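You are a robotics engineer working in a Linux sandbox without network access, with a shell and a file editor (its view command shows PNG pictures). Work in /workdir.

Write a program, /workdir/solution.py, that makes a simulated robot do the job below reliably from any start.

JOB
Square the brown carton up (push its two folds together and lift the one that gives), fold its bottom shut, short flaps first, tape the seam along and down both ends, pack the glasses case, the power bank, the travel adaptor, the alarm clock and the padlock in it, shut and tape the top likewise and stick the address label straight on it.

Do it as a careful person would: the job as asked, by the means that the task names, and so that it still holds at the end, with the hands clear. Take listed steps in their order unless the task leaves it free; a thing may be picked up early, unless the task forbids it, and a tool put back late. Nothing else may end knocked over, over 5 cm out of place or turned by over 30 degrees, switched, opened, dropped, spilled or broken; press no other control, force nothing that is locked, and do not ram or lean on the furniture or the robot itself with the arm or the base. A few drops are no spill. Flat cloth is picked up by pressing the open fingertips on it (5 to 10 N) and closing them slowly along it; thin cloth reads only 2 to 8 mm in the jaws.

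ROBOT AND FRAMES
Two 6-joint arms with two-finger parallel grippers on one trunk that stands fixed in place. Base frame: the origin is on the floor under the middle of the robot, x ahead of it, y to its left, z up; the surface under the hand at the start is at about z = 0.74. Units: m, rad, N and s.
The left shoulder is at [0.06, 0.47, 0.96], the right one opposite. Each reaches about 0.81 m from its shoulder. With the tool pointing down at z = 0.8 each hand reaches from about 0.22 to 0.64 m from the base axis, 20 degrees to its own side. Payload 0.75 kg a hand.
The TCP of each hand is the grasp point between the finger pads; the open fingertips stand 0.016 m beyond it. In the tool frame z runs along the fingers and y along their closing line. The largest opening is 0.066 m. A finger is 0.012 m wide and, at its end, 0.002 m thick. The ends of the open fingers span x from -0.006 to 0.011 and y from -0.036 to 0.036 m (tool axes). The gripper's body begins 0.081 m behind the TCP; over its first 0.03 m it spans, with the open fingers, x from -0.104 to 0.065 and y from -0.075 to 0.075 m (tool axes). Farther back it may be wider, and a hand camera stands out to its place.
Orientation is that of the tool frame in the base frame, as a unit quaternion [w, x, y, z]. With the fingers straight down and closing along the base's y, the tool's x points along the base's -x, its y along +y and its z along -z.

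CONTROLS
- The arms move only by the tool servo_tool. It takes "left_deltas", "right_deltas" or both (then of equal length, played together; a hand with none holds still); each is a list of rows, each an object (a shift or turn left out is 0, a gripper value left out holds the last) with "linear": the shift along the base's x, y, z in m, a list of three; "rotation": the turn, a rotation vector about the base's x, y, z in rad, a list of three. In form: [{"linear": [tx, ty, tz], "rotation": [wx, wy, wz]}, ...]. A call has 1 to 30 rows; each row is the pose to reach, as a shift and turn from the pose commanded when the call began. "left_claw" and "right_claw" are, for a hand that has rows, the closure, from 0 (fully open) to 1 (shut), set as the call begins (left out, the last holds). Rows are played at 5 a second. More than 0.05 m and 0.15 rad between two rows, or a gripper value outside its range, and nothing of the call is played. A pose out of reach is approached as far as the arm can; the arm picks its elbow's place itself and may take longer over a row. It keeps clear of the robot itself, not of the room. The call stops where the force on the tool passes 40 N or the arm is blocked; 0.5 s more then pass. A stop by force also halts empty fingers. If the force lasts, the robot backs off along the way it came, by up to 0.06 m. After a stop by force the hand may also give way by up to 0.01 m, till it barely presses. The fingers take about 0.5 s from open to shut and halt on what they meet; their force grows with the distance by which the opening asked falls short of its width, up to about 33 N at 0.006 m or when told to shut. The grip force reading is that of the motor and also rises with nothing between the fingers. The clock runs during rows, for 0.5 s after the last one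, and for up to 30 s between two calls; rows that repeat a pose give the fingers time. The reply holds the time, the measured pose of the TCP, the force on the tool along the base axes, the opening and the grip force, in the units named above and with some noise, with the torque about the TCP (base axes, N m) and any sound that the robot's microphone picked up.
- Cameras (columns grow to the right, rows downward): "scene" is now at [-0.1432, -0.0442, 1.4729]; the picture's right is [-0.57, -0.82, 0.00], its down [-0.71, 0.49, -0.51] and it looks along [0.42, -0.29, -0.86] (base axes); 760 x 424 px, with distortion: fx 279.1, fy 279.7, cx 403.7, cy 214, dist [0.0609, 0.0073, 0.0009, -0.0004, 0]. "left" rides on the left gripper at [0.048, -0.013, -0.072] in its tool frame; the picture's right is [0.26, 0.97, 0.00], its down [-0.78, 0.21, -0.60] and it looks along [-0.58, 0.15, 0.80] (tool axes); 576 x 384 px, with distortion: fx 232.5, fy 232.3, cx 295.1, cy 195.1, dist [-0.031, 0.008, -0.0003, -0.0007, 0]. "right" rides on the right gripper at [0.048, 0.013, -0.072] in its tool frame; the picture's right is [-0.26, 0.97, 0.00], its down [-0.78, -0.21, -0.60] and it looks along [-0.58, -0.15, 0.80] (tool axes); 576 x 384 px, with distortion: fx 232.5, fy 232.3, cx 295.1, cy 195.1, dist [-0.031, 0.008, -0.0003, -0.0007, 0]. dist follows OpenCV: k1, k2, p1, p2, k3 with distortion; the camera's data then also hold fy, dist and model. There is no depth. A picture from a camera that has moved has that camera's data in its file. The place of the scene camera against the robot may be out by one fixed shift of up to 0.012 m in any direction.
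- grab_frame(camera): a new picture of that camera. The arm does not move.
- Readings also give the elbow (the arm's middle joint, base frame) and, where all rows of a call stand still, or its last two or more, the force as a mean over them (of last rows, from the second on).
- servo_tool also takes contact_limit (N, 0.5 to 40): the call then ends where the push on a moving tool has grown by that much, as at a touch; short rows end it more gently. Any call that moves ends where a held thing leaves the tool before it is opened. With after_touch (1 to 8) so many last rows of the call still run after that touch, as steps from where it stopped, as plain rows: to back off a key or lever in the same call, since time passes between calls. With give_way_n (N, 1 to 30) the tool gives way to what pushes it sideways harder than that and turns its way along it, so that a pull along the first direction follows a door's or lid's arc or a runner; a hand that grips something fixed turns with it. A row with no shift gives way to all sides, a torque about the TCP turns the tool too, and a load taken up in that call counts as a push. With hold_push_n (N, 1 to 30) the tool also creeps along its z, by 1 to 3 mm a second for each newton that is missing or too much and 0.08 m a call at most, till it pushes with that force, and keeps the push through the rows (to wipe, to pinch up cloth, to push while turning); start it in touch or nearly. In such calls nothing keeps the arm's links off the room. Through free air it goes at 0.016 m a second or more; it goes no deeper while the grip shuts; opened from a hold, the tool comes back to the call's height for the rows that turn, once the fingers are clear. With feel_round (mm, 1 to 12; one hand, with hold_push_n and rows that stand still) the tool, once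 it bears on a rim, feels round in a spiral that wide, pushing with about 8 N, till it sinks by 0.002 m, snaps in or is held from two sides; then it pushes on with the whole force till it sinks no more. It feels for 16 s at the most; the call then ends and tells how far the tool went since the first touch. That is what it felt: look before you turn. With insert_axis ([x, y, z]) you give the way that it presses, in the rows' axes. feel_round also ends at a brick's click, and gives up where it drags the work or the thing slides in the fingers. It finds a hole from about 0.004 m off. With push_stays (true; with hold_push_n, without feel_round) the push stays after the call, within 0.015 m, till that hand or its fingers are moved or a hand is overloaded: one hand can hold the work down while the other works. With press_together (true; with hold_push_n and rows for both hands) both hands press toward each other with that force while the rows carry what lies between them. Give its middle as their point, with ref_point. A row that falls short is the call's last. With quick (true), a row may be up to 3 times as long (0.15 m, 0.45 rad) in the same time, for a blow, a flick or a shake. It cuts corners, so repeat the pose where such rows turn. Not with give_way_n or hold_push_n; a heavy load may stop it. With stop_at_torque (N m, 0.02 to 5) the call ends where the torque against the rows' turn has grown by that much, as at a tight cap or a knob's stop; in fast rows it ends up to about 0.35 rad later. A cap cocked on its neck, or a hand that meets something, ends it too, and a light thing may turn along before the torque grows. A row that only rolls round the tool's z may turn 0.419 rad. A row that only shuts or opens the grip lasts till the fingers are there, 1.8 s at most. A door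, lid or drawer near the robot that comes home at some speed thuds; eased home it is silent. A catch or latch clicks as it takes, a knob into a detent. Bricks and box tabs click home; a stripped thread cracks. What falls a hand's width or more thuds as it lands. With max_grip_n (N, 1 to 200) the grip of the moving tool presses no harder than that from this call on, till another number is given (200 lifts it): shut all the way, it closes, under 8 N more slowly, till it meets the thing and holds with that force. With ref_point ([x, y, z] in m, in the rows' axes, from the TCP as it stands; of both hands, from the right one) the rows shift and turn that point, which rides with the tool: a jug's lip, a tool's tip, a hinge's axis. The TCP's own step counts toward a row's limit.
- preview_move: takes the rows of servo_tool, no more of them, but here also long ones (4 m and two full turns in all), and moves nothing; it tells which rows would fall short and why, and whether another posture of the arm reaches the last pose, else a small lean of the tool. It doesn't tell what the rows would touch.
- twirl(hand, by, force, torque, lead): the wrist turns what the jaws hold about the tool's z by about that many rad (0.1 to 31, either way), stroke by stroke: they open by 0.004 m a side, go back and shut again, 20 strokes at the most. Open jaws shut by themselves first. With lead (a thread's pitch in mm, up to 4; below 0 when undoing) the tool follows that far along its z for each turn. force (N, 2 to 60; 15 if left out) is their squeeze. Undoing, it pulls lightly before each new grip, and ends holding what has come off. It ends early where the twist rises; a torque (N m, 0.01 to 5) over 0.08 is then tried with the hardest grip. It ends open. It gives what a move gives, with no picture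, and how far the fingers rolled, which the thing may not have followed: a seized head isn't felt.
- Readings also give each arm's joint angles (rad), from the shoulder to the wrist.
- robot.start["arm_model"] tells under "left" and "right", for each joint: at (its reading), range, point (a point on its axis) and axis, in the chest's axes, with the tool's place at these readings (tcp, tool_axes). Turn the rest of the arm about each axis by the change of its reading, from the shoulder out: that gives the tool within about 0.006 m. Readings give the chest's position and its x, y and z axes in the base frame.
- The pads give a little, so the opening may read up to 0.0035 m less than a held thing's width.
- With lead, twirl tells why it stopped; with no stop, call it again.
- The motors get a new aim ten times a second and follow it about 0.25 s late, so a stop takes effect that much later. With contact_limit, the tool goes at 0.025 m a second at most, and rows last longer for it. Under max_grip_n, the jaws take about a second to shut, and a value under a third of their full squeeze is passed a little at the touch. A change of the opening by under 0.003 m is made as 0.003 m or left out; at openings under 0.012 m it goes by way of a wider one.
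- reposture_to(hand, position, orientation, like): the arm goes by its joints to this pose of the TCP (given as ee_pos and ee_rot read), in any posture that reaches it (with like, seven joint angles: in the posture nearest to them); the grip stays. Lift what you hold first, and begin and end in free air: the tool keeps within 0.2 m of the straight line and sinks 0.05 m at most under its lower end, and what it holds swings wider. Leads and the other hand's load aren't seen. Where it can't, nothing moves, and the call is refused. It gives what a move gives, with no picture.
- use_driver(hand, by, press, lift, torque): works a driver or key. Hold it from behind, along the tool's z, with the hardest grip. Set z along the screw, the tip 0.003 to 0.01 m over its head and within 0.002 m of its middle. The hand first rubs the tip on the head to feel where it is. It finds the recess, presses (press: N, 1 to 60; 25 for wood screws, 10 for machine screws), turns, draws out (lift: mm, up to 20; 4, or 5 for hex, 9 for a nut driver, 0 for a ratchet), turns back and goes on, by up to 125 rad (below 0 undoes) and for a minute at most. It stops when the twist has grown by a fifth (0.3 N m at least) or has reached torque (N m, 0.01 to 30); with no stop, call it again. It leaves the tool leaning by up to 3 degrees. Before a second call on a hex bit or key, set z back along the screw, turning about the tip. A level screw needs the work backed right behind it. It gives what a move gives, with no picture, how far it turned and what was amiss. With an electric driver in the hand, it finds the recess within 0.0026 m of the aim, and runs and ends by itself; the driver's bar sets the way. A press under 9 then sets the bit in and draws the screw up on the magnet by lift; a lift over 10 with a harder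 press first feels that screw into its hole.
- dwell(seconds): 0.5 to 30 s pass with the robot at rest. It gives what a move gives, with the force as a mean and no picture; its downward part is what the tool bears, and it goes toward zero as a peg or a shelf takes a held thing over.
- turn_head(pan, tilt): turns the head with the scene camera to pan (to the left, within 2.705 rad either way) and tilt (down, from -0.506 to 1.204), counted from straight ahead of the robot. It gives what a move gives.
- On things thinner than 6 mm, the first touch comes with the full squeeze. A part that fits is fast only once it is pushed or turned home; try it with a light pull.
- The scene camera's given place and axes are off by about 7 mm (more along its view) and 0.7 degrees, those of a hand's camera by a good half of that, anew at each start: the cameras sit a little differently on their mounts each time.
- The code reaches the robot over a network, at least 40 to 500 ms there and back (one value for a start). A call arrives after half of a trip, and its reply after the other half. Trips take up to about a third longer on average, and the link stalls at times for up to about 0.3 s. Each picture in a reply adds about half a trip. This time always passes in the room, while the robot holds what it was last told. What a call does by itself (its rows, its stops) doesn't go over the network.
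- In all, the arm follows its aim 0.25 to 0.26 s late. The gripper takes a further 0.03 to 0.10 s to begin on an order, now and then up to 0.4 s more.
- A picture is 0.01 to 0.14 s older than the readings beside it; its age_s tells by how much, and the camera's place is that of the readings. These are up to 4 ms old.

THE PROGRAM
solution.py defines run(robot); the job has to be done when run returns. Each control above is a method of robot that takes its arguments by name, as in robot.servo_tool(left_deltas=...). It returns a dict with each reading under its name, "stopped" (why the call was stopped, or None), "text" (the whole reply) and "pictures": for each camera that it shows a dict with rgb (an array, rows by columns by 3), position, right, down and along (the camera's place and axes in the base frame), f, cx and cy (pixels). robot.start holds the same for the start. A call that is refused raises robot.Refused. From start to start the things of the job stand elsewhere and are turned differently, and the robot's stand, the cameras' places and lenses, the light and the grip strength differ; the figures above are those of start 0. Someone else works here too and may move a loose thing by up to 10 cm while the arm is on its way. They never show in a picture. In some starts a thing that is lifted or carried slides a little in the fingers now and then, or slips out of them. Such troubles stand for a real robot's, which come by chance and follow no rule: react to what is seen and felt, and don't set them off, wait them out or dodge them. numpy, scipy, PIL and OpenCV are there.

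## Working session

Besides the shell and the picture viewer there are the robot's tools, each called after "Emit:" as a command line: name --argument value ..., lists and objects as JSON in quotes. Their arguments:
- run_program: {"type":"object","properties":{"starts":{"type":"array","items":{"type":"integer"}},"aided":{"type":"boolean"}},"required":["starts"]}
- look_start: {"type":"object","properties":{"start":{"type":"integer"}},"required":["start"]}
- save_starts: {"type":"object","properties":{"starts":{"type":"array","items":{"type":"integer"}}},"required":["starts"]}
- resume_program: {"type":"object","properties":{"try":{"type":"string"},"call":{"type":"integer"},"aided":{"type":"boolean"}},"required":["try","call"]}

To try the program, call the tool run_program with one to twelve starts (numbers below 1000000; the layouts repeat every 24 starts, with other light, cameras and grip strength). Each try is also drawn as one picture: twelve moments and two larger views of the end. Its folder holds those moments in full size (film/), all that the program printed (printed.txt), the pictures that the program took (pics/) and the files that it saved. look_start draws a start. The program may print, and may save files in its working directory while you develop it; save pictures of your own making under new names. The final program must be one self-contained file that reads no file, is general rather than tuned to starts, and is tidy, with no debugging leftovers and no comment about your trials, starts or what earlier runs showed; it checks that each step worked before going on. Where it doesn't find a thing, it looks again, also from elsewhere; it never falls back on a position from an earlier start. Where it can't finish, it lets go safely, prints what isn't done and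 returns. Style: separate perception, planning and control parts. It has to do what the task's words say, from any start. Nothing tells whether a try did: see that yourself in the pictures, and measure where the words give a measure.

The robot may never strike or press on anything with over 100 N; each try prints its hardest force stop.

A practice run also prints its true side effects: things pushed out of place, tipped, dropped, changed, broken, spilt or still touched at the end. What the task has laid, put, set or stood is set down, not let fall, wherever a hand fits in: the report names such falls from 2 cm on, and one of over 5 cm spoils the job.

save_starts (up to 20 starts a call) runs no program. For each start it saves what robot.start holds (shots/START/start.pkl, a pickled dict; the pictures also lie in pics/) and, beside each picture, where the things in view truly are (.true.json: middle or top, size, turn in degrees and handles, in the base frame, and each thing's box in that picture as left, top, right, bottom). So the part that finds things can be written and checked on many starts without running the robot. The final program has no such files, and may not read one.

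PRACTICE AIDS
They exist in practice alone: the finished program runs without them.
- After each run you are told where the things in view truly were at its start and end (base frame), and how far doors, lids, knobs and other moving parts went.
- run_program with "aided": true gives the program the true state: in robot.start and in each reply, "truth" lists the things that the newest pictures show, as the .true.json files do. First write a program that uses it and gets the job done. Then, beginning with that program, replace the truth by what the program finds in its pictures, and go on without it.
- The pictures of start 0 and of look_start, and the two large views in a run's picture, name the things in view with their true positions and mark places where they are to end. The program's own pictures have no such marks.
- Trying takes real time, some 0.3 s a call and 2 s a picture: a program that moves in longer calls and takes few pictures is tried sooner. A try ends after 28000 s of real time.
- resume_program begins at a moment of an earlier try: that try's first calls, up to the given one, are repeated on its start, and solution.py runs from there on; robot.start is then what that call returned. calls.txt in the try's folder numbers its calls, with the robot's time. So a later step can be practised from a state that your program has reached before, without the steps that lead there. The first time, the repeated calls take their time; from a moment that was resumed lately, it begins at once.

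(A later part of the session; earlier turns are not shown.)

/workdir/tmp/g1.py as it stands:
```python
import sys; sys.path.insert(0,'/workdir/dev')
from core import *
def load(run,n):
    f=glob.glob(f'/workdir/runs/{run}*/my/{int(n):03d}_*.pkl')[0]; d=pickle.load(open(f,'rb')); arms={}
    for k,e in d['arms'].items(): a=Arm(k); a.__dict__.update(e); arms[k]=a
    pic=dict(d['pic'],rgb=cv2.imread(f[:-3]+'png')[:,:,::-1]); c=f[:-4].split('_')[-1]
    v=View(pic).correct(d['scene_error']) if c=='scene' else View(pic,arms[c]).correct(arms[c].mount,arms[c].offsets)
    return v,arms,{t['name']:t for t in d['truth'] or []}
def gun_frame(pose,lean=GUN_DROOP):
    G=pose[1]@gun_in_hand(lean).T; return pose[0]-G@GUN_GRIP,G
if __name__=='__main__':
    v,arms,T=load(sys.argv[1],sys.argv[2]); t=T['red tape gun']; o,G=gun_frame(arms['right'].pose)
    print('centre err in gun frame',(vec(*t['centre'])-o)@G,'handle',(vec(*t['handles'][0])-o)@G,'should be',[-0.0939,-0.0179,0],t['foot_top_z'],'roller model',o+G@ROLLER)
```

```bash
cd /workdir && cat tmp/k5.py; sed -n 1,125p dev/hooks.py; cat dev/core.py
```

```text
import sys; sys.path.insert(0,'/workdir/tmp')
from g1 import *
for d in sorted(glob.glob('runs/11[2-5]*')):
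    out=[]; last=None
    for f in sorted(glob.glob(d+'/my/*_scene.pkl'))[:70]:
        dd=pickle.load(open(f,'rb')); T={t['name']:t for t in dd['truth'] or []}; t=T.get('red tape gun'); e=dd['arms']['right']
        if not t: continue
        n=os.path.basename(f)[:3]
        if e['taken'] and e['taken'][0]=='gun':
            a=Arm('right'); a.__dict__.update(e); o,G=gun_frame(a.pose)
            out.append(f"{n} held {(((vec(*t['centre'])-o)@G)*1000).round().astype(int)}")
        else:
            c=vec(*t['centre'])
            if last is not None and norm(c-last[0])>0.002: out.append(f"{n} moved {((c-last[0])@last[1].R*1000).round().astype(int)} yaw {wrap(t['yaw']-last[2]):.0f} tilt {t.get('tilt')}")
            last=c,Frame(0,0,heading(c-vec(*t['handles'][0]))-10.8),t['yaw']
    if out: print(d[5:],'; '.join(out))
import os,sys,glob,pickle,time
class Dev: n=0; truth={}; clock=0; quiet=False; job=None
_call=Rig.call
def _logged(s,control,**a):
    Dev.n+=1; r=_call(s,control,**a); Dev.clock=r.get('clock',Dev.clock)
    for t in r.get('truth',[]): Dev.truth[t['name']]=dict(t,n=Dev.n)
    if control in('servo_tool','reposture_to'):
        for k in SIDES:
            if k+'_deltas' in a or a.get('hand')==k:
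                h=s.arms[k]; p,R=h.pose; dp,dR=h.aim
                print(f"[{Dev.n} t={Dev.clock:.0f}] {k[0]} p={p.round(3)} e={((p-dp)*1000).round().astype(int)} re={deg(rotvec_of(R@dR.T)).round().astype(int)} f={np.round(r[k+'_wrist_force']).astype(int)} op={h.opening}")
    for l in r['text'].split('\n'):
        if l.startswith(('heard','stopped')) or 'leant' in l or 'out of reach' in l: print('   >>',Dev.n,l[:150])
    if control=='grab_frame':
        c=a['camera']; os.makedirs('my',exist_ok=True); p=r['pictures'][c]; name=f'my/{Dev.n:03d}_{c}'; cv2.imwrite(name+'.png',p['rgb'][:,:,::-1])
        pickle.dump({'pic':{k:v for k,v in p.items() if k!='rgb'},'truth':r.get('truth'),'arms':{k:dict(s.arms[k].__dict__) for k in SIDES},'scene_error':s.scene_error},open(name+'.pkl','wb'))
    return r
Rig.call=_logged
def save(rig):
    os.makedirs('st',exist_ok=True); rb=rig.robot; rig.robot=None
    pickle.dump((Dev.job or rig,Dev.n,Dev.truth),open(f'st/{Dev.n}.pk','wb')); rig.robot=rb
def _saving(f):
    def g(s,*a,**k):
        try: return f(s,*a,**k)
        finally: save(s)
    return g
for _n in('play','reposture','wait'): setattr(Rig,_n,_saving(getattr(Rig,_n)))
def flaps(*only):
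    out=[]; o2=[]
    for n,t in Dev.truth.items():
        if t['n']!=Dev.n: continue
        if 'now' in t:
            if abs(t['now'])>0.5: out.append(f"{n.replace('brown carton ','').replace(' flap','').replace(' wall','').replace(' bottom','B').replace(' top','T')}={t['now']:g}")
        elif n=='brown carton' or any(o in n for o in only) or ('tape' in n and 'gun' not in n): o2.append(f"{n.split()[-1]} {t.get('centre',t.get('top'))} yaw {t.get('yaw')} tilt {t.get('tilt')}")
    print('    T',' '.join(sorted(out)),'|','; '.join(o2))
def see(rig,c='scene',*only):
    rig.call('grab_frame',camera=c); flaps(*only); save(rig)
def begin(robot,state=None):
    sys.stdout=open('log.txt','w',buffering=1); rig=Rig(robot)
    if state:
        f=glob.glob(f"/workdir/runs/{state[0]:03d}_*{state[2] if len(state)>2 else str()}/st/{state[1]}.pk*")[0]; d=pickle.load(open(f,'rb'))
        if f.endswith('pk'):
            o,Dev.n,Dev.truth=d; getattr(o,'rig',o).robot=robot; return o
        Dev.n,Dev.truth=d['n'],d['truth']
        for k,h in rig.arms.items(): e=d[k]; h.offsets=e['off']; h.commanded=e['cp'],e['cR']; h.posture=e['dq']; h.direction=e['dir']; h.reading=e['q']; h.read_position=e['rp']; h.opening=e['open']
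        rig.right.mount=np.r_[rad([-0.41,-0.37,0.13]),0.0047,0.0001,-0.0033]; rig.left.mount=np.r_[rad([-0.14,-0.25,0.33]),0,-0.0003,0.0044]
    return rig
def errs(j):
    o=[]
    for k,f in j.bench.places.items():
        t=Dev.truth.get({'label':'address label','carton':'brown carton left wall','gun':'tape gun'}.get(k,k))
        if t and f and k!='carton':
            c=f.moved(w=0.0135*(k=='padlock')); o.append(f"{k.split()[-1][:4]} {((c.origin-t['centre'])[:2]*1000).round().astype(int)} {wrap(f.yaw-t['yaw'],90):.0f}")
    print('ERR',Dev.n,'; '.join(o))
_solve=Calibration.solve
def _s(s):
    r=_solve(s); print('CAL share',round(r,2)); return r
Calibration.solve=_s
_plan_move=plan_move
def plan_move(name,*a):
    c=_plan_move(name,*a); print('MOVE',name,c and (c.side,c.hold,c.spot)); return c
def ctruth():
    T=Dev.truth; o={}
    for k,t in T.items():
        if 'now' in t and t['n']>=Dev.n-1: o[k.replace('brown carton ','').replace(' flap','').replace(' wall','').replace(' bottom','B').replace(' top','T')]=t['now']
    t=T.get('brown carton'); s=f"{t['centre']} yaw {t['yaw']+90:.1f} tilt {t.get('tilt')}" if t and t['n']>=Dev.n-1 else ''
    return s+' '+' '.join(f'{k}={v:g}' for k,v in o.items() if abs(v)>0.5)
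_fc=Bench.fit_carton
def _fit(s,*a,**k):
    r=_fc(s,*a,**k); print('FIT',Dev.n,s.places['carton'],np.round(r,1),'| T',ctruth()); return r
Bench.fit_carton=_fit
def steps(robot,cls,todo,state=None):
    import traceback
    j=begin(robot,state)
    if state: j.__class__=cls
    else: j=cls(robot)
    Dev.job=j
    try:
        for s in todo:
            print('STEP',getattr(s,'__name__',s),Dev.n); save(j.rig)
            if isinstance(s,str): j.attempt(getattr(j,s))
            else: s(j)
        print('DONE',Dev.n); save(j.rig)
    except Exception: print('FAILED',Dev.n,''.join(traceback.format_exc().splitlines(True)[-12:]))
Dev.watch=None
def _watching(f):
    def g(s,*a,**k):
        r=f(s,*a,**k)
        if Dev.watch:
            for c in Dev.watch: s.call('grab_frame',camera=c)
            print('  T',ctruth())
        return r
    return g
Rig.move=_watching(Rig.move); Rig.wait=_watching(Rig.wait)
def watch(*c):
    def f(j): Dev.watch=c
    return f
def fin(j): Dev.watch=None; j.withdraw(); j.rig.call('grab_frame',camera='scene'); print('  T',ctruth())

def gtruth(j):
    T=Dev.truth; t=T.get('red tape gun'); b=T.get('brown carton inside') 
    if not t or t['n']!=Dev.n or not j.rig.right.taken: return ''
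    p,R=j.rig.right.pose; G=R@gun_in_hand(GUN_DROOP).T
    c=vec(*t['centre']); a=unit(c-vec(*t['handles'][0])); Gt=spin(np.cross(unit(G@vec(0.0939,0.0179,0)),a))@G; rt=c+Gt@ROLLER
    F=Frame(*b['top'][:2],wrap(b['yaw']+90,180)) if b and b['n']==Dev.n else j.carton
    return f"roller {(F.local(rt)*1000).round()} box {F} z {b['top'][2] if b else 0} {'' if b and b['n']==Dev.n else 'old'}"
_w2=Rig.move
def _mv(s,*a,**k):
    r=_w2(s,*a,**k)
    if Dev.watch and Dev.job.rig.right.taken and Dev.job.rig.right.taken[0]=='gun': print('  G',gtruth(Dev.job))
    return r
Rig.move=_mv

def whole(robot,state=None,first=0,last=99,extra={}):
    "the whole job, or steps first..last after a resume"
    import traceback
    j=begin(robot,state)
    if state: j.__class__=Labelling
    else: j=Labelling(robot)
    Dev.job=j; t0=time.process_time()
    try:
        for k,(what,*step) in list(enumerate(job_steps(j)))[first:last+1]:
            print('STEP',k,what,Dev.n,'t=%.0f cpu=%.0f'%(Dev.clock,time.process_time()-t0)); save(j.rig); Dev.watch=extra.get(k)
            j.attempt(*step)
        print('DONE',Dev.n,'t=%.0f cpu=%.0f'%(Dev.clock,time.process_time()-t0)); save(j.rig)
"dev access to the src parts, with logging and resume"
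import glob,os,sys,pickle,time
import numpy as np
np.set_printoptions(precision=4,suppress=True,linewidth=160)
for _f in sorted(glob.glob('/workdir/src/*.py')): exec(compile(open(_f).read(),_f,'exec'))
exec(compile(open('/workdir/dev/hooks.py').read(),'/workdir/dev/hooks.py','exec'))
```

```bash
cd /workdir && dev/build dev
```

```text
(no output)
```

Emit:
run_program --starts '[27,0,11,13,23]' --aided true

```text
start 27: the program ran to its end; ended at 1965 s after 1010 calls; force stops 0; side effects: none; picture: runs/120_start27/film.png
truly, at the start (base frame, m): glasses case middle [0.442, -0.014, 0.757], turned 3.0 degrees; brown carton inside top [0.403, -0.376, 0.841], turned -90.0 degrees; power bank middle [0.384, 0.083, 0.751], turned -179.0 degrees; travel adaptor middle [0.417, -0.104, 0.759], turned 49.0 degrees; alarm clock middle [0.505, -0.119, 0.752], turned -79.0 degrees; padlock middle [0.603, 0.049, 0.749], turned -107.0 degrees; address label middle [0.624, -0.125, 0.815], turned -98.0 degrees; folded teal t-shirt middle [0.519, 0.655, 0.771], turned -89.0 degrees; folded teal t-shirt middle [0.511, 0.646, 0.75], turned -91.0 degrees; brown carton left wall middle [0.445, -0.349, 0.749], turned to 2.0 degrees (shut 90.0, open 0.0); brown carton left bottom flap middle [0.351, -0.349, 0.749], turned to 0.0 degrees (shut 90.0, open 0.0); brown carton front bottom flap middle [0.347, -0.376, 0.742], turned to 0.0 degrees (shut 90.0, open 0.0); brown carton left top flap middle [0.539, -0.349, 0.749], turned to 0.0 degrees (shut 90.0, open 0.0); brown carton front top flap middle [0.542, -0.377, 0.742], turned to 0.0 degrees (shut 90.0, open 0.0); brown carton back wall middle [0.445, -0.571, 0.752], turned to 178.0 degrees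 (shut 90.0, open 0.0); brown carton back bottom flap middle [0.347, -0.571, 0.752], turned to 0.0 degrees (shut 90.0, open 0.0)
truly, at the end (base frame, m): padlock middle [0.382, -0.171, 0.756], turned 39.0 degrees; address label middle [0.624, -0.125, 0.815], turned -98.0 degrees; brown carton back wall middle [0.311, -0.324, 0.79], turned to 89.8 degrees (shut 90.0, open 0.0)
truly, parts that move: brown carton left wall turns from 90 (shut) to 0 (open) degrees: 2 at the start, 2 to 135 on the way, 90.2 at the end; brown carton left bottom flap turns from 90 (shut) to 0 (open) degrees: 0 at the start, 0 to 107.4 on the way, 89.8 at the end; brown carton front bottom flap turns from 90 (shut) to 0 (open) degrees: 0 at the start, -0.6 to 90.3 on the way, 90.1 at the end; brown carton left top flap turns from 90 (shut) to 0 (open) degrees: 0 at the start, 0 to 105.6 on the way, 89.9 at the end; brown carton front top flap turns from 90 (shut) to 0 (open) degrees: 0 at the start, -4 to 90.2 on the way, 90.1 at the end; brown carton back wall turns from 90 (shut) to 0 (open) degrees: 178 at the start, 45 to 178 on the way, 89.8 at the end; brown carton back bottom flap turns from 90 (shut) to 0 (open) degrees: 0 at the start, 0 to 90.3 on the way, 90.1 at the end; brown carton back top flap turns from 90 (shut) to 0 (open) degrees: 0 at the start, -2 to 90.3 on the way, 90.1 at the end

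start 0: the program ran to its end; ended at 1812 s after 857 calls; force stops 1, the hardest at 42 N; side effects: none; picture: runs/120_start0/film.png
truly, at the start (base frame, m): brown carton middle [0.463, -0.35, 0.742], turned -74.0 degrees; glasses case middle [0.347, 0.028, 0.757], turned 35.0 degrees; brown carton inside top [0.423, -0.362, 0.841], turned -74.0 degrees; power bank middle [0.388, -0.081, 0.751], turned -9.0 degrees; travel adaptor middle [0.293, -0.174, 0.759], turned 52.0 degrees; alarm clock middle [0.413, -0.169, 0.752], turned -84.0 degrees; padlock middle [0.582, -0.141, 0.749], turned -131.0 degrees; address label middle [0.545, 0.013, 0.815], turned -107.0 degrees; label feeder middle [0.563, 0.008, 0.777], turned -107.0 degrees; brown carton left bottom flap middle [0.365, -0.349, 0.749], turned to 0.0 degrees (shut 90.0, open 0.0); brown carton front bottom flap middle [0.369, -0.377, 0.742], turned to 0.0 degrees (shut 90.0, open 0.0); brown carton left wall middle [0.455, -0.324, 0.749], turned to 2.0 degrees (shut 90.0, open 0.0); brown carton back bottom flap middle [0.422, -0.564, 0.752], turned to 0.0 degrees (shut 90.0, open 0.0); brown carton back wall middle [0.516, -0.538, 0.752], turned to 178.0 degrees (shut 90.0, open 0.0); brown carton left top flap middle [0.546, -0.298, 0.749], turned to 0.0 degrees (shut 90.0, open 0.0); brown carton front top flap middle [0.557, -0.324, 0.742], turned to 0.0 degrees (shut 90.0, open 0.0)
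truly, at the end (base frame, m): address label middle [0.315, -0.229, 0.84], turned -175.0 degrees; folded teal t-shirt middle [0.419, 0.655, 0.771], turned -89.0 degrees; folded teal t-shirt middle [0.411, 0.646, 0.75], turned -91.0 degrees; brown carton right top flap middle [0.366, -0.314, 0.834], turned to 89.9 degrees (shut 90.0, open 0.0)
truly, parts that move: brown carton left bottom flap turns from 90 (shut) to 0 (open) degrees: 0 at the start, 0 to 107 on the way, 89.8 at the end; brown carton front bottom flap turns from 90 (shut) to 0 (open) degrees: 0 at the start, 0 to 90.3 on the way, 90 at the end; brown carton left wall turns from 90 (shut) to 0 (open) degrees: 2 at the start, 2 to 135 on the way, 89.9 at the end; brown carton back bottom flap turns from 90 (shut) to 0 (open) degrees: 0 at the start, -0.3 to 90.2 on the way, 90 at the end; brown carton back wall turns from 90 (shut) to 0 (open) degrees: 178 at the start, 45 to 178 on the way, 90.1 at the end; brown carton left top flap turns from 90 (shut) to 0 (open) degrees: 0 at the start, 0 to 104.9 on the way, 89.9 at the end; brown carton front top flap turns from 90 (shut) to 0 (open) degrees: 0 at the start, -2.1 to 90.2 on the way, 90.1 at the end; brown carton right bottom flap turns from 90 (shut) to 0 (open) degrees: -0 at the start, -0 to 124 on the way, 89.8 at the end

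start 11: the program ran to its end; ended at 949 s after 417 calls; force stops 0; side effects: none; picture: runs/120_start11/film.png
truly, at the start (base frame, m): glasses case middle [0.59, 0.324, 0.757], turned -3.0 degrees; brown carton inside top [0.465, -0.14, 0.841], turned -94.0 degrees; power bank middle [0.497, 0.214, 0.751], turned 3.0 degrees; travel adaptor middle [0.448, 0.108, 0.759], turned -139.0 degrees; alarm clock middle [0.454, 0.337, 0.752], turned -50.0 degrees; padlock middle [0.579, 0.043, 0.749], turned 32.0 degrees; address label middle [0.634, 0.211, 0.815], turned -97.0 degrees; brown carton left bottom flap middle [0.415, -0.109, 0.749], turned to 0.0 degrees (shut 90.0, open 0.0); brown carton front bottom flap middle [0.409, -0.136, 0.742], turned to 0.0 degrees (shut 90.0, open 0.0); brown carton left wall middle [0.509, -0.115, 0.749], turned to 2.0 degrees (shut 90.0, open 0.0); brown carton back bottom flap middle [0.396, -0.331, 0.752], turned to 0.0 degrees (shut 90.0, open 0.0); brown carton right bottom flap middle [0.398, -0.358, 0.745], turned to -0.0 degrees (shut 90.0, open 0.0); brown carton left top flap middle [0.602, -0.122, 0.749], turned to 0.0 degrees (shut 90.0, open 0.0); brown carton back wall middle [0.493, -0.337, 0.752], turned to 178.0 degrees (shut 90.0, open 0.0); folded teal t-shirt middle [0.569, 0.905, 0.771], turned -89.0 degrees; brown carton front top flap middle [0.604, -0.15, 0.742], turned to 0.0 degrees (shut 90.0, open 0.0)
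truly, at the end (base frame, m): brown carton middle [0.396, -0.311, 0.886], turned -46.0 degrees; glasses case middle [0.59, 0.324, 0.757], turned -3.0 degrees; brown carton inside top [0.467, -0.241, 0.929], turned -46.0 degrees; power bank middle [0.497, 0.214, 0.751], turned 3.0 degrees; travel adaptor middle [0.522, 0.123, 0.759], turned -150.0 degrees; alarm clock middle [0.454, 0.337, 0.752], turned -50.0 degrees; padlock middle [0.406, 0.277, 0.749], turned 1.0 degrees; address label middle [0.634, 0.211, 0.815], turned -97.0 degrees
truly, parts that move: brown carton left bottom flap turns from 90 (shut) to 0 (open) degrees: 0 at the start, 0 to 105.7 on the way, 90 at the end; brown carton front bottom flap turns from 90 (shut) to 0 (open) degrees: 0 at the start, -1 to 90.3 on the way, 90.2 at the end; brown carton left wall turns from 90 (shut) to 0 (open) degrees: 2 at the start, 2 to 135 on the way, 90 at the end; brown carton back bottom flap turns from 90 (shut) to 0 (open) degrees: 0 at the start, -0.2 to 90.2 on the way, 90.2 at the end; brown carton right bottom flap turns from 90 (shut) to 0 (open) degrees: -0 at the start, -0 to 124.1 on the way, 90 at the end; brown carton left top flap turns from 90 (shut) to 0 (open) degrees: 0 at the start, 0 to 0 on the way, -0 at the end; brown carton back wall turns from 90 (shut) to 0 (open) degrees: 178 at the start, 45 to 178 on the way, 90 at the end; brown carton front top flap turns from 90 (shut) to 0 (open) degrees: 0 at the start, -2.3 to 3.1 on the way, 0.5 at the end

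start 13: the program ran to its end; ended at 372 s after 186 calls; force stops 0; side effects: none; picture: runs/120_start13/film.png
truly, at the start (base frame, m): brown carton middle [0.447, -0.287, 0.742], turned -69.0 degrees; glasses case middle [0.421, 0.053, 0.757], turned 138.0 degrees; brown carton inside top [0.408, -0.302, 0.841], turned -69.0 degrees; power bank middle [0.448, 0.202, 0.751], turned 157.0 degrees; travel adaptor middle [0.289, -0.055, 0.759], turned 76.0 degrees; alarm clock middle [0.397, -0.088, 0.752], turned 164.0 degrees; padlock middle [0.601, -0.109, 0.749], turned 113.0 degrees; address label middle [0.565, 0.006, 0.815], turned -88.0 degrees; brown carton left bottom flap middle [0.35, -0.295, 0.749], turned to 0.0 degrees (shut 90.0, open 0.0); brown carton front bottom flap middle [0.356, -0.322, 0.742], turned to 0.0 degrees (shut 90.0, open 0.0); brown carton left wall middle [0.437, -0.261, 0.749], turned to 2.0 degrees (shut 90.0, open 0.0); brown carton back bottom flap middle [0.427, -0.504, 0.752], turned to 0.0 degrees (shut 90.0, open 0.0); label feeder middle [0.583, 0.007, 0.777], turned -88.0 degrees; brown carton left top flap middle [0.524, -0.227, 0.749], turned to 0.0 degrees (shut 90.0, open 0.0); brown carton back wall middle [0.518, -0.469, 0.752], turned to 178.0 degrees (shut 90.0, open 0.0); brown carton front top flap middle [0.538, -0.252, 0.742], turned to 0.0 degrees (shut 90.0, open 0.0)
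truly, at the end (base frame, m): glasses case middle [0.425, 0.072, 0.757], turned 120.0 degrees; brown carton inside top [0.408, -0.302, 0.841], turned -69.0 degrees; power bank middle [0.448, 0.202, 0.751], turned 157.0 degrees; travel adaptor middle [0.315, -0.661, 0.759], turned 90.0 degrees; alarm clock middle [0.314, -0.784, 0.752], turned -180.0 degrees; padlock middle [0.601, -0.109, 0.749], turned 113.0 degrees; address label middle [0.565, 0.006, 0.815], turned -88.0 degrees; folded teal t-shirt middle [0.469, 0.705, 0.771], turned -89.0 degrees; brown carton back bottom flap middle [0.427, -0.504, 0.752], turned to 0.0 degrees (shut 90.0, open 0.0); folded teal t-shirt middle [0.461, 0.696, 0.75], turned -91.0 degrees
truly, parts that move: brown carton left bottom flap turns from 90 (shut) to 0 (open) degrees: 0 at the start, 0 to 0 on the way, 0 at the end; brown carton front bottom flap turns from 90 (shut) to 0 (open) degrees: 0 at the start, 0 to 0 on the way, 0 at the end; brown carton left wall turns from 90 (shut) to 0 (open) degrees: 2 at the start, 2 to 2 on the way, 2 at the end; brown carton back bottom flap turns from 90 (shut) to 0 (open) degrees: 0 at the start, 0 to 0 on the way, 0 at the end; brown carton left top flap turns from 90 (shut) to 0 (open) degrees: 0 at the start, 0 to 0 on the way, 0 at the end; brown carton back wall turns from 90 (shut) to 0 (open) degrees: 178 at the start, 178 to 178 on the way, 178 at the end; brown carton front top flap turns from 90 (shut) to 0 (open) degrees: 0 at the start, 0 to 0 on the way, 0 at the end; brown carton back top flap turns from 90 (shut) to 0 (open) degrees: 0 at the start, 0 to 0 on the way, 0 at the end

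start 23: the program ran to its end; ended at 1702 s after 836 calls; force stops 0; side effects: none; picture: runs/120_start23/film.png
truly, at the start (base frame, m): glasses case middle [0.412, 0.129, 0.757], turned 103.0 degrees; brown carton inside top [0.495, -0.303, 0.841], turned -91.0 degrees; power bank middle [0.366, 0.015, 0.751], turned 0.0 degrees; travel adaptor middle [0.517, -0.115, 0.759], turned 37.0 degrees; alarm clock middle [0.397, -0.115, 0.752], turned 5.0 degrees; padlock middle [0.314, -0.08, 0.749], turned -149.0 degrees; address label middle [0.616, -0.053, 0.815], turned -81.0 degrees; brown carton back bottom flap middle [0.437, -0.497, 0.752], turned to 0.0 degrees (shut 90.0, open 0.0); brown carton front bottom flap middle [0.44, -0.302, 0.742], turned to 0.0 degrees (shut 90.0, open 0.0); brown carton left bottom flap middle [0.444, -0.275, 0.749], turned to 0.0 degrees (shut 90.0, open 0.0); brown carton right bottom flap middle [0.441, -0.525, 0.745], turned to -0.0 degrees (shut 90.0, open 0.0); brown carton back wall middle [0.535, -0.498, 0.752], turned to 178.0 degrees (shut 90.0, open 0.0); brown carton left wall middle [0.538, -0.276, 0.749], turned to 2.0 degrees (shut 90.0, open 0.0); brown carton back top flap middle [0.632, -0.5, 0.752], turned to 0.0 degrees (shut 90.0, open 0.0); brown carton front top flap middle [0.635, -0.305, 0.742], turned to 0.0 degrees (shut 90.0, open 0.0); brown carton left top flap middle [0.632, -0.277, 0.749], turned to 0.0 degrees (shut 90.0, open 0.0)
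truly, at the end (base frame, m): address label middle [0.318, -0.236, 0.84], turned -150.0 degrees; folded teal t-shirt middle [0.469, 0.705, 0.771], turned -89.0 degrees
truly, parts that move: brown carton back bottom flap turns from 90 (shut) to 0 (open) degrees: 0 at the start, 0 to 90.2 on the way, 90 at the end; brown carton front bottom flap turns from 90 (shut) to 0 (open) degrees: 0 at the start, -0.5 to 90.3 on the way, 90 at the end; brown carton left bottom flap turns from 90 (shut) to 0 (open) degrees: 0 at the start, 0 to 107 on the way, 89.8 at the end; brown carton right bottom flap turns from 90 (shut) to 0 (open) degrees: -0 at the start, -0 to 122.5 on the way, 89.8 at the end; brown carton back wall turns from 90 (shut) to 0 (open) degrees: 178 at the start, 45 to 178 on the way, 90.2 at the end; brown carton left wall turns from 90 (shut) to 0 (open) degrees: 2 at the start, 2 to 135 on the way, 89.8 at the end; brown carton back top flap turns from 90 (shut) to 0 (open) degrees: 0 at the start, -2.4 to 90.3 on the way, 90.2 at the end; brown carton front top flap turns from 90 (shut) to 0 (open) degrees: 0 at the start, -3.2 to 90.2 on the way, 90.1 at the end
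```

```bash
cd /workdir; dev/ev 120 170 | cut -c1-2500; grep -H "PRE" runs/120_*/log.txt | cut -c1-100
```

```text
== 120_start0
<0:0> <1:6> <2:48> clear_next: (right hand): F 42 N  @131 clear_next:245 put_aside:254 carry:203 set_down:46 set_down:187 travel:221  <3:161> <4:173> <5:202> <6:222> <7:277> B0 <8:387> <9:390> <10:435> <11:562> <12:636> B0 <13:757> <14:854> DONE 857 t=1812 cpu=106 
== 120_start11
<0:0> <1:6> <2:47> PUSH 66 padlock (0.5852, 0.0283, 125.2) -0.1 None <3:82> <4:95> <5:124> <6:144> <7:198> BARE [15] tape_shut: the right arm does not reach @315 tape_shut:141 bring:27 shift:101 squeeze:108 travel:213 BARE [15] tape_shut: the right arm does not reach @338 tape_shut:141 bring:27 shift:101 squeeze:108 travel:213 BARE [15] BARE [15] BARE [15] FAILED 417 
== 120_start13
<0:0> <1:6> <2:47> PUSH 98 padlock (0.6156, -0.0993, 194.8) -0.2 ('right', array([ 0.016, -0.059, 0. ])) clear_next: there is no room for the right hand @99 clear_next:245 put_aside:254 carry:196 nudge:216 travel:217 PUSH 111 padlock (0.6156, -0.0993, 194.8) -0.2 ('right', array([ 0.016, -0.059, 0. ])) clear_next: there is no room for the right hand @112 clear_next:245 put_aside:254 carry:196 nudge:216 travel:217 PUSH 124 padlock (0.6156, -0.0993, 194.8) -0.2 ('right', array([ 0.016, -0.059, 0. ])) PUSH 137 padlock (0.6156, -0.0993, 194.8) -0.2 ('right', array([ 0.016, -0.059, 0. ])) PUSH 150 padlock (0.6156, -0.0993, 194.8) -0.2 ('right', array([ 0.016, -0.059, 0. ])) PUSH 163 padlock (0.6156, -0.0993, 194.8) -0.2 ('right', array([ 0.016, -0.059, 0. ])) PUSH 176 padlock (0.6156, -0.0993, 194.8) -0.2 ('right', array([ 0.016, -0.059, 0. ])) FAILED 186 
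== 120_start23
<0:0> <1:6> <2:46> clear_next: the power bank is not where it was @54 clear_next:245 put_aside:254 carry:202 take:160 home_in:150 <3:132> <4:154> <5:183> <6:203> <7:258> B0 <8:363> <9:366> <10:411> <11:558> <12:632> B0 <13:738> <14:833> DONE 836 t=1702 cpu=96 
== 120_start27
<0:0> <1:6> <2:46> clear_next: (left hand): the held thing left the tool @58 clear_next:245 put_aside:254 carry:202 take:176  <3:136> <4:148> <5:177> <6:197> <7:252> B0 <8:369> <9:372> <10:417> pack_next: the padlock is not where it was @587 pack_next:77 stow:43 take:160 home_in:150 pack_next: the padlock is not where it was @607 pack_next:77 hand_across:55 carry:202 take:160 home_in:150 PUSH 623 padlock (0.4383, -0.0660, 330.0) -0.4 ('left', array([0.07 , 0.121, 0. ])) <11:672> <12:743> B0 <13:863> stick_label: an arm fell short WHERE 893 FellShort stick_label:53 bring:27 shift:101 squeeze:109  stick_label: an arm fell short WHERE 934 FellShort stick_label:53 bring:27 shift:101 squeeze:109  WHERE 956 FellShort stick_label:53 bring:27 shift:101 squeeze:109  WHERE 978 FellShort stick_label:53 bring:27 shift:101 squeeze:109  WHERE 1000 FellShort stick_label:53 bring:27 shift:101 squeeze:109  FAILED 1010 
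runs/120_start0/log.txt:PRE 785 [786 t=1690] l p=[0.251 0.612 1.097] e=[76 -4  7] re=[-2 -9 -8] f=[5
runs/120_start23/log.txt:PRE 764 [765 t=1584] l p=[0.331 0.604 1.105] e=[156 -11  16] re=[ -5 -16  -
```

```bash
cd /workdir && grep -n -B32 -m1 "stick_label: an arm fell" runs/120_start27/log.txt | cut -c1-190; grep -h "PRE" runs/120_start0/log.txt runs/120_start23/log.txt | cut -c1-30
```

```text
1041-[875 t=1711] l p=[ 0.346 -0.131  0.823] e=[1 2 0] re=[0 0 0] f=[-11  19   3] op=0.066
1042-[875 t=1711] r p=[ 0.453 -0.403  0.824] e=[ 1 -6  1] re=[ 0  0 -1] f=[ 14 -10  -6] op=0.0658
1043-[876 t=1712] l p=[ 0.347 -0.131  0.823] e=[1 2 0] re=[0 0 0] f=[-9 19  4] op=0.066
1044-[876 t=1712] r p=[ 0.453 -0.403  0.824] e=[ 1 -6  1] re=[ 0  0 -1] f=[ 13 -10  -6] op=0.0658
1045-[877 t=1713] l p=[ 0.348 -0.13   0.824] e=[ 1 -1  1] re=[ 0 -1 -1] f=[ 7 -9 -9] op=0.066
1046-[877 t=1713] r p=[ 0.465 -0.397  0.825] e=[  1 -10   1] re=[ 0  0 -1] f=[-5 -6  2] op=0.0658
1047-[878 t=1714] l p=[ 0.348 -0.126  0.825] e=[ 0 -1  1] re=[ 0 -1  0] f=[  8 -10  -8] op=0.066
1048-[878 t=1714] r p=[ 0.478 -0.388  0.824] e=[ 1 -9  1] re=[ 0  0 -1] f=[-6 -7  2] op=0.0658
1049-[879 t=1715] l p=[ 0.35  -0.122  0.824] e=[ 1 -1  1] re=[ 0 -1  0] f=[ 6 -9 -8] op=0.066
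1050-[879 t=1715] r p=[ 0.49  -0.378  0.825] e=[  1 -10   2] re=[ 0  0 -1] f=[-6 -7  2] op=0.0658
1051-[880 t=1716] l p=[ 0.351 -0.119  0.823] e=[ 1 -1  0] re=[ 0 -1 -1] f=[ 6 -9 -8] op=0.066
1052-[880 t=1716] r p=[ 0.502 -0.369  0.824] e=[  1 -10   1] re=[ 0  0 -2] f=[-5 -6  3] op=0.0658
1053-[881 t=1717] l p=[ 0.352 -0.116  0.824] e=[ 0 -2  1] re=[ 0 -1 -1] f=[ 6 -9 -7] op=0.066
1054-[881 t=1717] r p=[ 0.515 -0.359  0.825] e=[  1 -10   2] re=[ 0  0 -1] f=[-7 -6  3] op=0.0658
1055-[882 t=1718] l p=[ 0.353 -0.114  0.823] e=[-1 -2  0] re=[ 0 -1 -1] f=[ 6 -9 -8] op=0.066
1056-[882 t=1718] r p=[ 0.527 -0.348  0.826] e=[  1 -10   3] re=[ 0  0 -2] f=[-8 -6  1] op=0.0658
1057-[883 t=1719] l p=[ 0.353 -0.113  0.823] e=[-1 -1  0] re=[0 0 0] f=[  7 -11  -8] op=0.066
1058-[883 t=1719] r p=[ 0.528 -0.347  0.825] e=[ 2 -8  1] re=[ 0  0 -1] f=[-8 -3  2] op=0.0658
1059-[884 t=1721] l p=[ 0.334 -0.084  0.824] e=[1 0 1] re=[0 0 0] f=[ 7 -8 -8] op=0.066
1060-[884 t=1721] r p=[ 0.547 -0.367  0.825] e=[ 0 -1  2] re=[0 0 0] f=[-11   0   3] op=0.0658
1061-[885 t=1728] l p=[0.48  0.624 1.121] e=[305   9  32] re=[ 67  24 -69] f=[10  2  0] op=0.066
1062-[886 t=1731] l p=[0.176 0.617 1.091] e=[1 2 2] re=[0 0 0] f=[3 3 4] op=0.066
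1063-[887 t=1735] r p=[ 0.179 -0.616  1.092] e=[ 3 -1  3] re=[0 0 0] f=[ 2 -3  5] op=0.0658
1064-FIT 888 (0.3969, -0.2615, 37.0) [89.5 87.5 90.  88.5 90.2] | T [0.47, -0.206, 0.79] yaw 37.0 tilt 90 back=89.8
1065-[889 t=1742] l p=[0.517 0.151 0.96 ] e=[229 272 137] re=[-28  13  68] f=[-7  7  1] op=0.066
1066-[890 t=1745] l p=[ 0.294 -0.119  0.832] e=[5 2 9] re=[0 0 0] f=[-2 12  6] op=0.066
1067-   >> 890 left hand out of reach, approached as far as the arm can: row 11 (row 11: the arm would meet the robot's body; short by 0.003 m and 0.017 rad)
1068-[891 t=1746] l p=[ 0.294 -0.121  0.834] e=[ 0 -2  2] re=[ 0 -1  0] f=[0 6 5] op=0.066
1069-[892 t=1749] r p=[ 0.499 -0.402  0.827] e=[-2  2  3] re=[0 0 0] f=[-11   1   3] op=0.0658
1070-[893 t=1750] l p=[ 0.294 -0.122  0.833] e=[-16  27   9] re=[ 0 -1  0] f=[-2 12  5] op=0.066
1071-[893 t=1750] r p=[ 0.497 -0.398  0.823] e=[ 16 -22   0] re=[0 0 0] f=[15 -3 -7] op=0.0658
1072-   >> 893 left hand out of reach, approached as far as the arm can: row 1 (row 1: the arm would meet the robot's body; short by 0.007 m and 0.0 rad)
1073:stick_label: an arm fell short
PRE 785 [786 t=1690] l p=[0.25
PRE 764 [765 t=1584] l p=[0.33
```

```bash
cd /workdir && sed -n '/STEP 7/,/BARE/p' runs/120_start11/log.txt | grep -v "^\[.*l p=\|heard: rip" | tail -22 | cut -c1-170; grep "FIT\|BARE\|STUCK" runs/120_start11/log.txt | tail -32 | cut -c1-140; sed -n 1,108p src/46_moving_items.py
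```

```text
[286 t=673] r p=[0.285 0.009 1.042] e=[-4  2  2] re=[1 0 0] f=[  0 -10  -3] op=0.0218
[287 t=675] r p=[ 0.302 -0.003  1.042] e=[14 -9  2] re=[-2  0 -2] f=[-1 -1 -4] op=0.0218
STUCK 0.14 -0.006 x4 
[288 t=676] r p=[ 0.3   -0.004  1.026] e=[ 12 -10   4] re=[-2  0 -2] f=[0 2 0] op=0.0218
[289 t=677] r p=[ 0.3   -0.004  1.025] e=[ 11 -10   4] re=[-2  0 -2] f=[-2  2  0] op=0.0218
STUCK 0.14 -0.025 x2 NO
[290 t=679] r p=[ 0.317 -0.033  1.083] e=[ 1  1 -1] re=[0 0 0] f=[ 3 18  0] op=0.0218
[291 t=682] r p=[ 0.317 -0.035  1.169] e=[ 1 -1  1] re=[0 0 0] f=[ -4 -16 -13] op=0.0218
[292 t=688] r p=[ 0.468 -0.256  1.218] e=[0 0 1] re=[0 0 0] f=[-11  -4 -15] op=0.0218
   >> 292 heard: snap
[295 t=697] r p=[ 0.424 -0.68   0.947] e=[-1  0  2] re=[0 0 0] f=[1 0 1] op=0.0218
[296 t=704] r p=[ 0.423 -0.68   0.944] e=[-2  0 -1] re=[  0   0 111] f=[-6  4 -4] op=0.0218
[297 t=710] r p=[ 0.422 -0.68   0.943] e=[-3  0 -2] re=[0 0 0] f=[-5  3 -4] op=0.0218
[298 t=716] r p=[ 0.597 -0.538  0.816] e=[2 0 4] re=[ 0 -1  0] f=[ 2 -2  0] op=0.0218
[299 t=717] r p=[ 0.596 -0.539  0.763] e=[ 0 -1  1] re=[0 0 0] f=[-9  0  3] op=0.0218
[300 t=719] r p=[ 0.598 -0.539  0.766] e=[ 3 -1  4] re=[ 0 -1  0] f=[-6 -1  2] op=0.0377
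[301 t=720] r p=[ 0.573 -0.529  0.816] e=[ 1  1 -1] re=[0 0 0] f=[ 9  0 -9] op=0.0377
[304 t=735] r p=[ 0.177 -0.616  1.09 ] e=[ 2 -1  1] re=[0 0 0] f=[ 2 -3  4] op=0.066
FIT 305 (0.4665, -0.2449, 43.8) [90.1 88.  90.  88.9 90. ] | T [0.396, -0.311, 0.886] yaw 44.0 tilt 90 frontB=90.2
[308 t=742] r p=[ 0.532 -0.479  1.017] e=[-1  0  0] re=[0 0 0] f=[-10   3  -1] op=0.066
[310 t=748] r p=[ 0.176 -0.617  1.09 ] e=[ 0 -1  1] re=[0 0 0] f=[ 3 -4  4] op=0.066
BARE [15]
FIT 107 (0.4562, -0.0946, 14.7) [17.1] | T [0.484, -0.088, 0.763] yaw 7.0 tilt 9 left=2 back=178
FIT 115 (0.4920, -0.1511, 9.0) [119.4] | T [0.491, -0.147, 0.742] yaw 9.0 tilt 0 left=118.9 back=61.1 frontT=0.9 right=118.9
FIT 124 (0.4919, -0.1474, 7.9) [102.4] | T [0.491, -0.144, 0.742] yaw 8.0 tilt 0 
FIT 127 (0.4918, -0.1477, 7.8) [102.5   0. ] | T [0.491, -0.144, 0.742] yaw 8.0 tilt 0 
FIT 144 (0.4839, -0.1508, 9.3) [91.3  1. ] | T [0.385, -0.166, 0.886] yaw 10.0 tilt 90 
FIT 147 (0.4841, -0.1508, 9.4) [91.3 -1.5  0.7  1.1  0.1] | T [0.385, -0.166, 0.886] yaw 10.0 tilt 90 
FIT 160 (0.4845, -0.1513, 9.5) [90.4 -0.8 97.   0.5 70.1] | T [0.387, -0.165, 0.886] yaw 10.0 tilt 90 leftB=105.4 left=89.9 rightB=73.5 back
FIT 165 (0.4847, -0.1515, 9.5) [90.4 -1.2 90.   0.9 90. ] | T [0.386, -0.165, 0.886] yaw 10.0 tilt 90 leftB=95.6 left=89.8 rightB=95.6 back=
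FIT 182 (0.4887, -0.1506, 8.6) [90.8 -1.6 77.9 41.2 78. ] | T [0.389, -0.163, 0.886] yaw 10.0 tilt 90 
FIT 198 (0.4910, -0.1515, 8.6) [90.4 42.8 82.  43.3 81.9] | T [0.393, -0.164, 0.886] yaw 9.0 tilt 90 
FIT 201 (0.4910, -0.1517, 8.6) [90.5 43.2 82.  43.2 81.9] | T [0.393, -0.164, 0.886] yaw 9.0 tilt 90 
FIT 204 (0.4909, -0.1516, 8.6) [90.5 43.  82.  44.5 81.9] | T [0.393, -0.164, 0.886] yaw 9.0 tilt 90 
FIT 222 (0.4400, -0.2437, 34.1) [89.8 41.7 82.9 43.4 83.7] | T [0.359, -0.296, 0.886] yaw 34.0 tilt 90 frontB=44.1
FIT 229 (0.4434, -0.2412, 33.9) [90.3 90.  90.  43.5 90. ] | T [0.364, -0.293, 0.886] yaw 34.0 tilt 90 leftB=90 frontB=90.2 left=90 backB=44
FIT 238 (0.4408, -0.2437, 33.7) [90.1 89.4 90.  89.7 90.1] | T [0.359, -0.297, 0.886] yaw 34.0 tilt 90 leftB=90 frontB=90.2 left=90 backB=90
STUCK 0.14 -0.006 x4 
STUCK 0.14 -0.025 x2 NO
FIT 305 (0.4665, -0.2449, 43.8) [90.1 88.  90.  88.9 90. ] | T [0.396, -0.311, 0.886] yaw 44.0 tilt 90 frontB=90.2
BARE [15]
FIT 313 (0.4667, -0.2450, 44.0) [90.2 88.1 90.  88.8 90. ] | T [0.396, -0.311, 0.886] yaw 44.0 tilt 90 
FIT 328 (0.4666, -0.2450, 43.9) [90.1 88.1 90.  89.  90. ] | T [0.396, -0.311, 0.886] yaw 44.0 tilt 90 
BARE [15]
FIT 336 (0.4666, -0.2451, 44.0) [90.2 87.8 90.  88.9 90. ] | T [0.396, -0.311, 0.886] yaw 44.0 tilt 90 
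FIT 351 (0.4666, -0.2450, 44.0) [90.2 87.8 90.  88.8 90. ] | T [0.396, -0.311, 0.886] yaw 44.0 tilt 90 
BARE [15]
FIT 359 (0.4668, -0.2451, 43.9) [90.2 87.8 90.  89.  90. ] | T [0.396, -0.311, 0.886] yaw 44.0 tilt 90 frontB=90.2
FIT 374 (0.4666, -0.2450, 43.9) [90.2 88.3 90.  89.  90. ] | T [0.396, -0.311, 0.886] yaw 44.0 tilt 90 
BARE [15]
FIT 382 (0.4667, -0.2450, 44.0) [90.2 87.8 90.  88.9 90. ] | T [0.396, -0.311, 0.886] yaw 44.0 tilt 90 frontB=90.2
FIT 397 (0.4666, -0.2450, 43.9) [90.2 88.4 90.  88.9 90. ] | T [0.396, -0.311, 0.886] yaw 44.0 tilt 90 
BARE [15]
FIT 405 (0.4667, -0.2451, 44.0) [90.3 87.9 90.  88.8 90. ] | T [0.396, -0.311, 0.886] yaw 44.0 tilt 90 
# ======================================================================== planning: moving items about

SPOTS = np.array(list(product(np.arange(0.24, 0.63, 0.02), np.arange(-0.98, 0.46, 0.02), range(0, 360, 30))))
Carry = namedtuple('Carry', 'merit side hold spot')


def holds(name, for_packing=False):
    """The ways to hold an item, as (yaw, pitch, lean, offset from its middle), the plainest first."""
    oblong = ITEMS[name].length > 1.5 * ITEMS[name].width
    yaws = (0, 180) if oblong or name == 'padlock' else (0, 90, 180, 270)
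    if for_packing:
        return [(yaw, 90, 0, 0) for yaw in yaws if name != 'padlock' or yaw == 180]
    offsets = (0, 0.3 * ITEMS[name].length, -0.3 * ITEMS[name].length) if oblong else (0,)
    leans = (0, -12, 12, -22, 22) if ITEMS[name].height > 0.03 else (0, -12, 12)
    return sorted(product(yaws, (90, 75, 60, 45, 105, 120), leans, offsets), key=awkwardness)


def plain_holds(name):
    return [hold for hold in holds(name) if hold[1] in (90, 60) and not any(hold[2:])]


def awkwardness(hold):
    return abs(hold[1] - 90) / 200 + (hold[2] / 25) ** 2 + abs(hold[3]) * 10


def holding_stage(side, name, hold):
    block = item_block(name, BASE)
    body = slab(*np.c_[block.centre - block.half, block.centre + block.half][:2], TABLE_Z + 0.01, 0.05)
    return Stage([(side, [grasping(*hold, 0.07), grasping(*hold)])], body, body[:, :2])


def rate_holds(side, name, options, spots, table, blocks):
    """For each spot, the rating of the best of these holds."""
    return np.max([holding_stage(side, name, hold).rate(spots, table, blocks, 0) for hold in options], 0)


def rate_hold_here(side, name, hold, frame, fixed, loose):
    """How well an item can be taken where it lies; the fingers may brush the loose things beside it."""
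    p, R = stacked(frame.poses([grasping(*hold, 0.07), grasping(*hold, 0.03), grasping(*hold)]))
    room, path = best_postures(side, p, R)
    brush = clearance(side, path, hand_balls(ITEMS[name].width + 0.01), loose + fixed).min()
    return min(room / 0.15, clearance(side, path, hand_balls(), fixed).min() / 0.005, 1) + min(brush, 0.003) / 0.015 - 0.2


def ease_of_taking(name, frame, fixed, loose):
    """How easily either hand can take an item where it lies; below 0 it hardly can."""
    return max(rate_hold_here(side, name, hold, frame, fixed, loose) - awkwardness(hold) for side in SIDES for hold in holds(name))


def out_of_the_way(name, spots, swept):
    """Which spots keep an item clear of the balls that the work sweeps through."""
    item = ITEMS[name]
    low = swept[swept[:, 2] - swept[:, 3] < TABLE_Z + item.height + 0.015]
    body = holding_stage('left', name, holds(name)[0]).body
    points = np.c_[spots[:, :2], np.zeros(len(spots))][:, None] + body @ about(2, rad(spots[:, 2])).swapaxes(1, 2)
    touched = [KDTree(low[low[:, 3] == radius, :2]).query(points[..., :2], distance_upper_bound=radius + 0.015)[0] < np.inf
               for radius in np.unique(low[:, 3])]
    return ~np.any(touched, (0, 2))


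def plan_carry(name, frame, worth, table, fixed, loose):
    """The best way to bring an item to one of SPOTS, whose worth is given for each hand; None if there is none."""
    best = Carry(0, None, None, None)
    for side, values in worth.items():
        spots, values = SPOTS[values > 0], values[values > 0]
        here = [(rate_hold_here(side, name, hold, frame, fixed, loose), hold) for hold in holds(name)]
        here = sorted((entry for entry in here if entry[0] > -0.3), key=lambda entry: awkwardness(entry[1]) - entry[0])
        for rating, hold in here[:10] if len(spots) else ():
            there = holding_stage(side, name, hold).rate(spots, table, fixed + loose, 0.3)
            way = norm(spots[:, :2] - frame.numbers[:2], axis=1) + np.abs(wrap(spots[:, 2] - frame.yaw)) / 1000
            merit = np.where(there > 0.3, values + rating + np.minimum(there, 1) - awkwardness(hold) - way, 0)
            if merit.max() > best.merit:
                best = Carry(merit.max(), side, hold, Frame(*spots[merit.argmax()]))
    return best if best.side else None


def plan_move(name, frame, wanted, usable, table, fixed, loose, by_stages):
    """A carry to a usable spot that is wanted or, by stages, to one from which the other hand can go on; or None."""
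    carry = plan_carry(name, frame, dict.fromkeys(SIDES, wanted * usable), table, fixed, loose)
    if carry or not by_stages:
        return carry
    worth = {side: 3.0 * usable * (rate_holds(other, name, plain_holds(name), SPOTS, table, fixed + loose) > 0.7)
             for side, other in (SIDES, SIDES[::-1])}
    return plan_carry(name, frame, worth, table, fixed, loose)


def plan_push(name, frame, table, fixed, loose, least):
    """A hand, and its way to push an item to where the ease of taking it is more than `least`; or None."""
    options, body = [], holding_stage('left', name, holds(name)[0]).body
    for way, distance in product((X, -X, Y, -Y), (0.04, 0.07, 0.11)):
        points = frame.world(body + np.linspace(0, distance, 6)[:, None, None] * way)
        gaps = np.min([block.distance(points).min(1) for block in fixed + loose], 0)
        if gaps.min() < min(gaps[0], 0.008) - 0.004 or on_table(table, points).min() < 0.02:
            continue
        ease = ease_of_taking(name, frame.moved(*distance * way[:2]), fixed, loose)
        hands = product(SIDES, (90, 70, 58, 48, 38), (0, -25, 25), (0.018, 0.026, 0.035)) if ease > least else ()
        for side, pitch, swing, gap in hands:
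            head = heading(frame.origin - SHOULDER[side]) + swing - frame.yaw
            start, end = (behind_item(name, way, head, pitch, g) for g in (gap, 0.005 - distance))
            poses = frame.poses([shifted(start, 0.04 * Z), start, end])
            room, path = best_postures(side, *stacked(filled_in(poses)))
            free = min(clearance(side, path, hand_balls(0), fixed + loose).min(),
                       clearance(side, path[:3], hand_balls(0), [item_block(name, frame)]).min())
            if room > -0.1 and free > 0.003:
                options.append((ease - distance + 4 * min(room, 0.05) + 30 * min(free, 0.012), side, poses))
    return max(options, key=lambda option: option[0])[1:] if options else None
```

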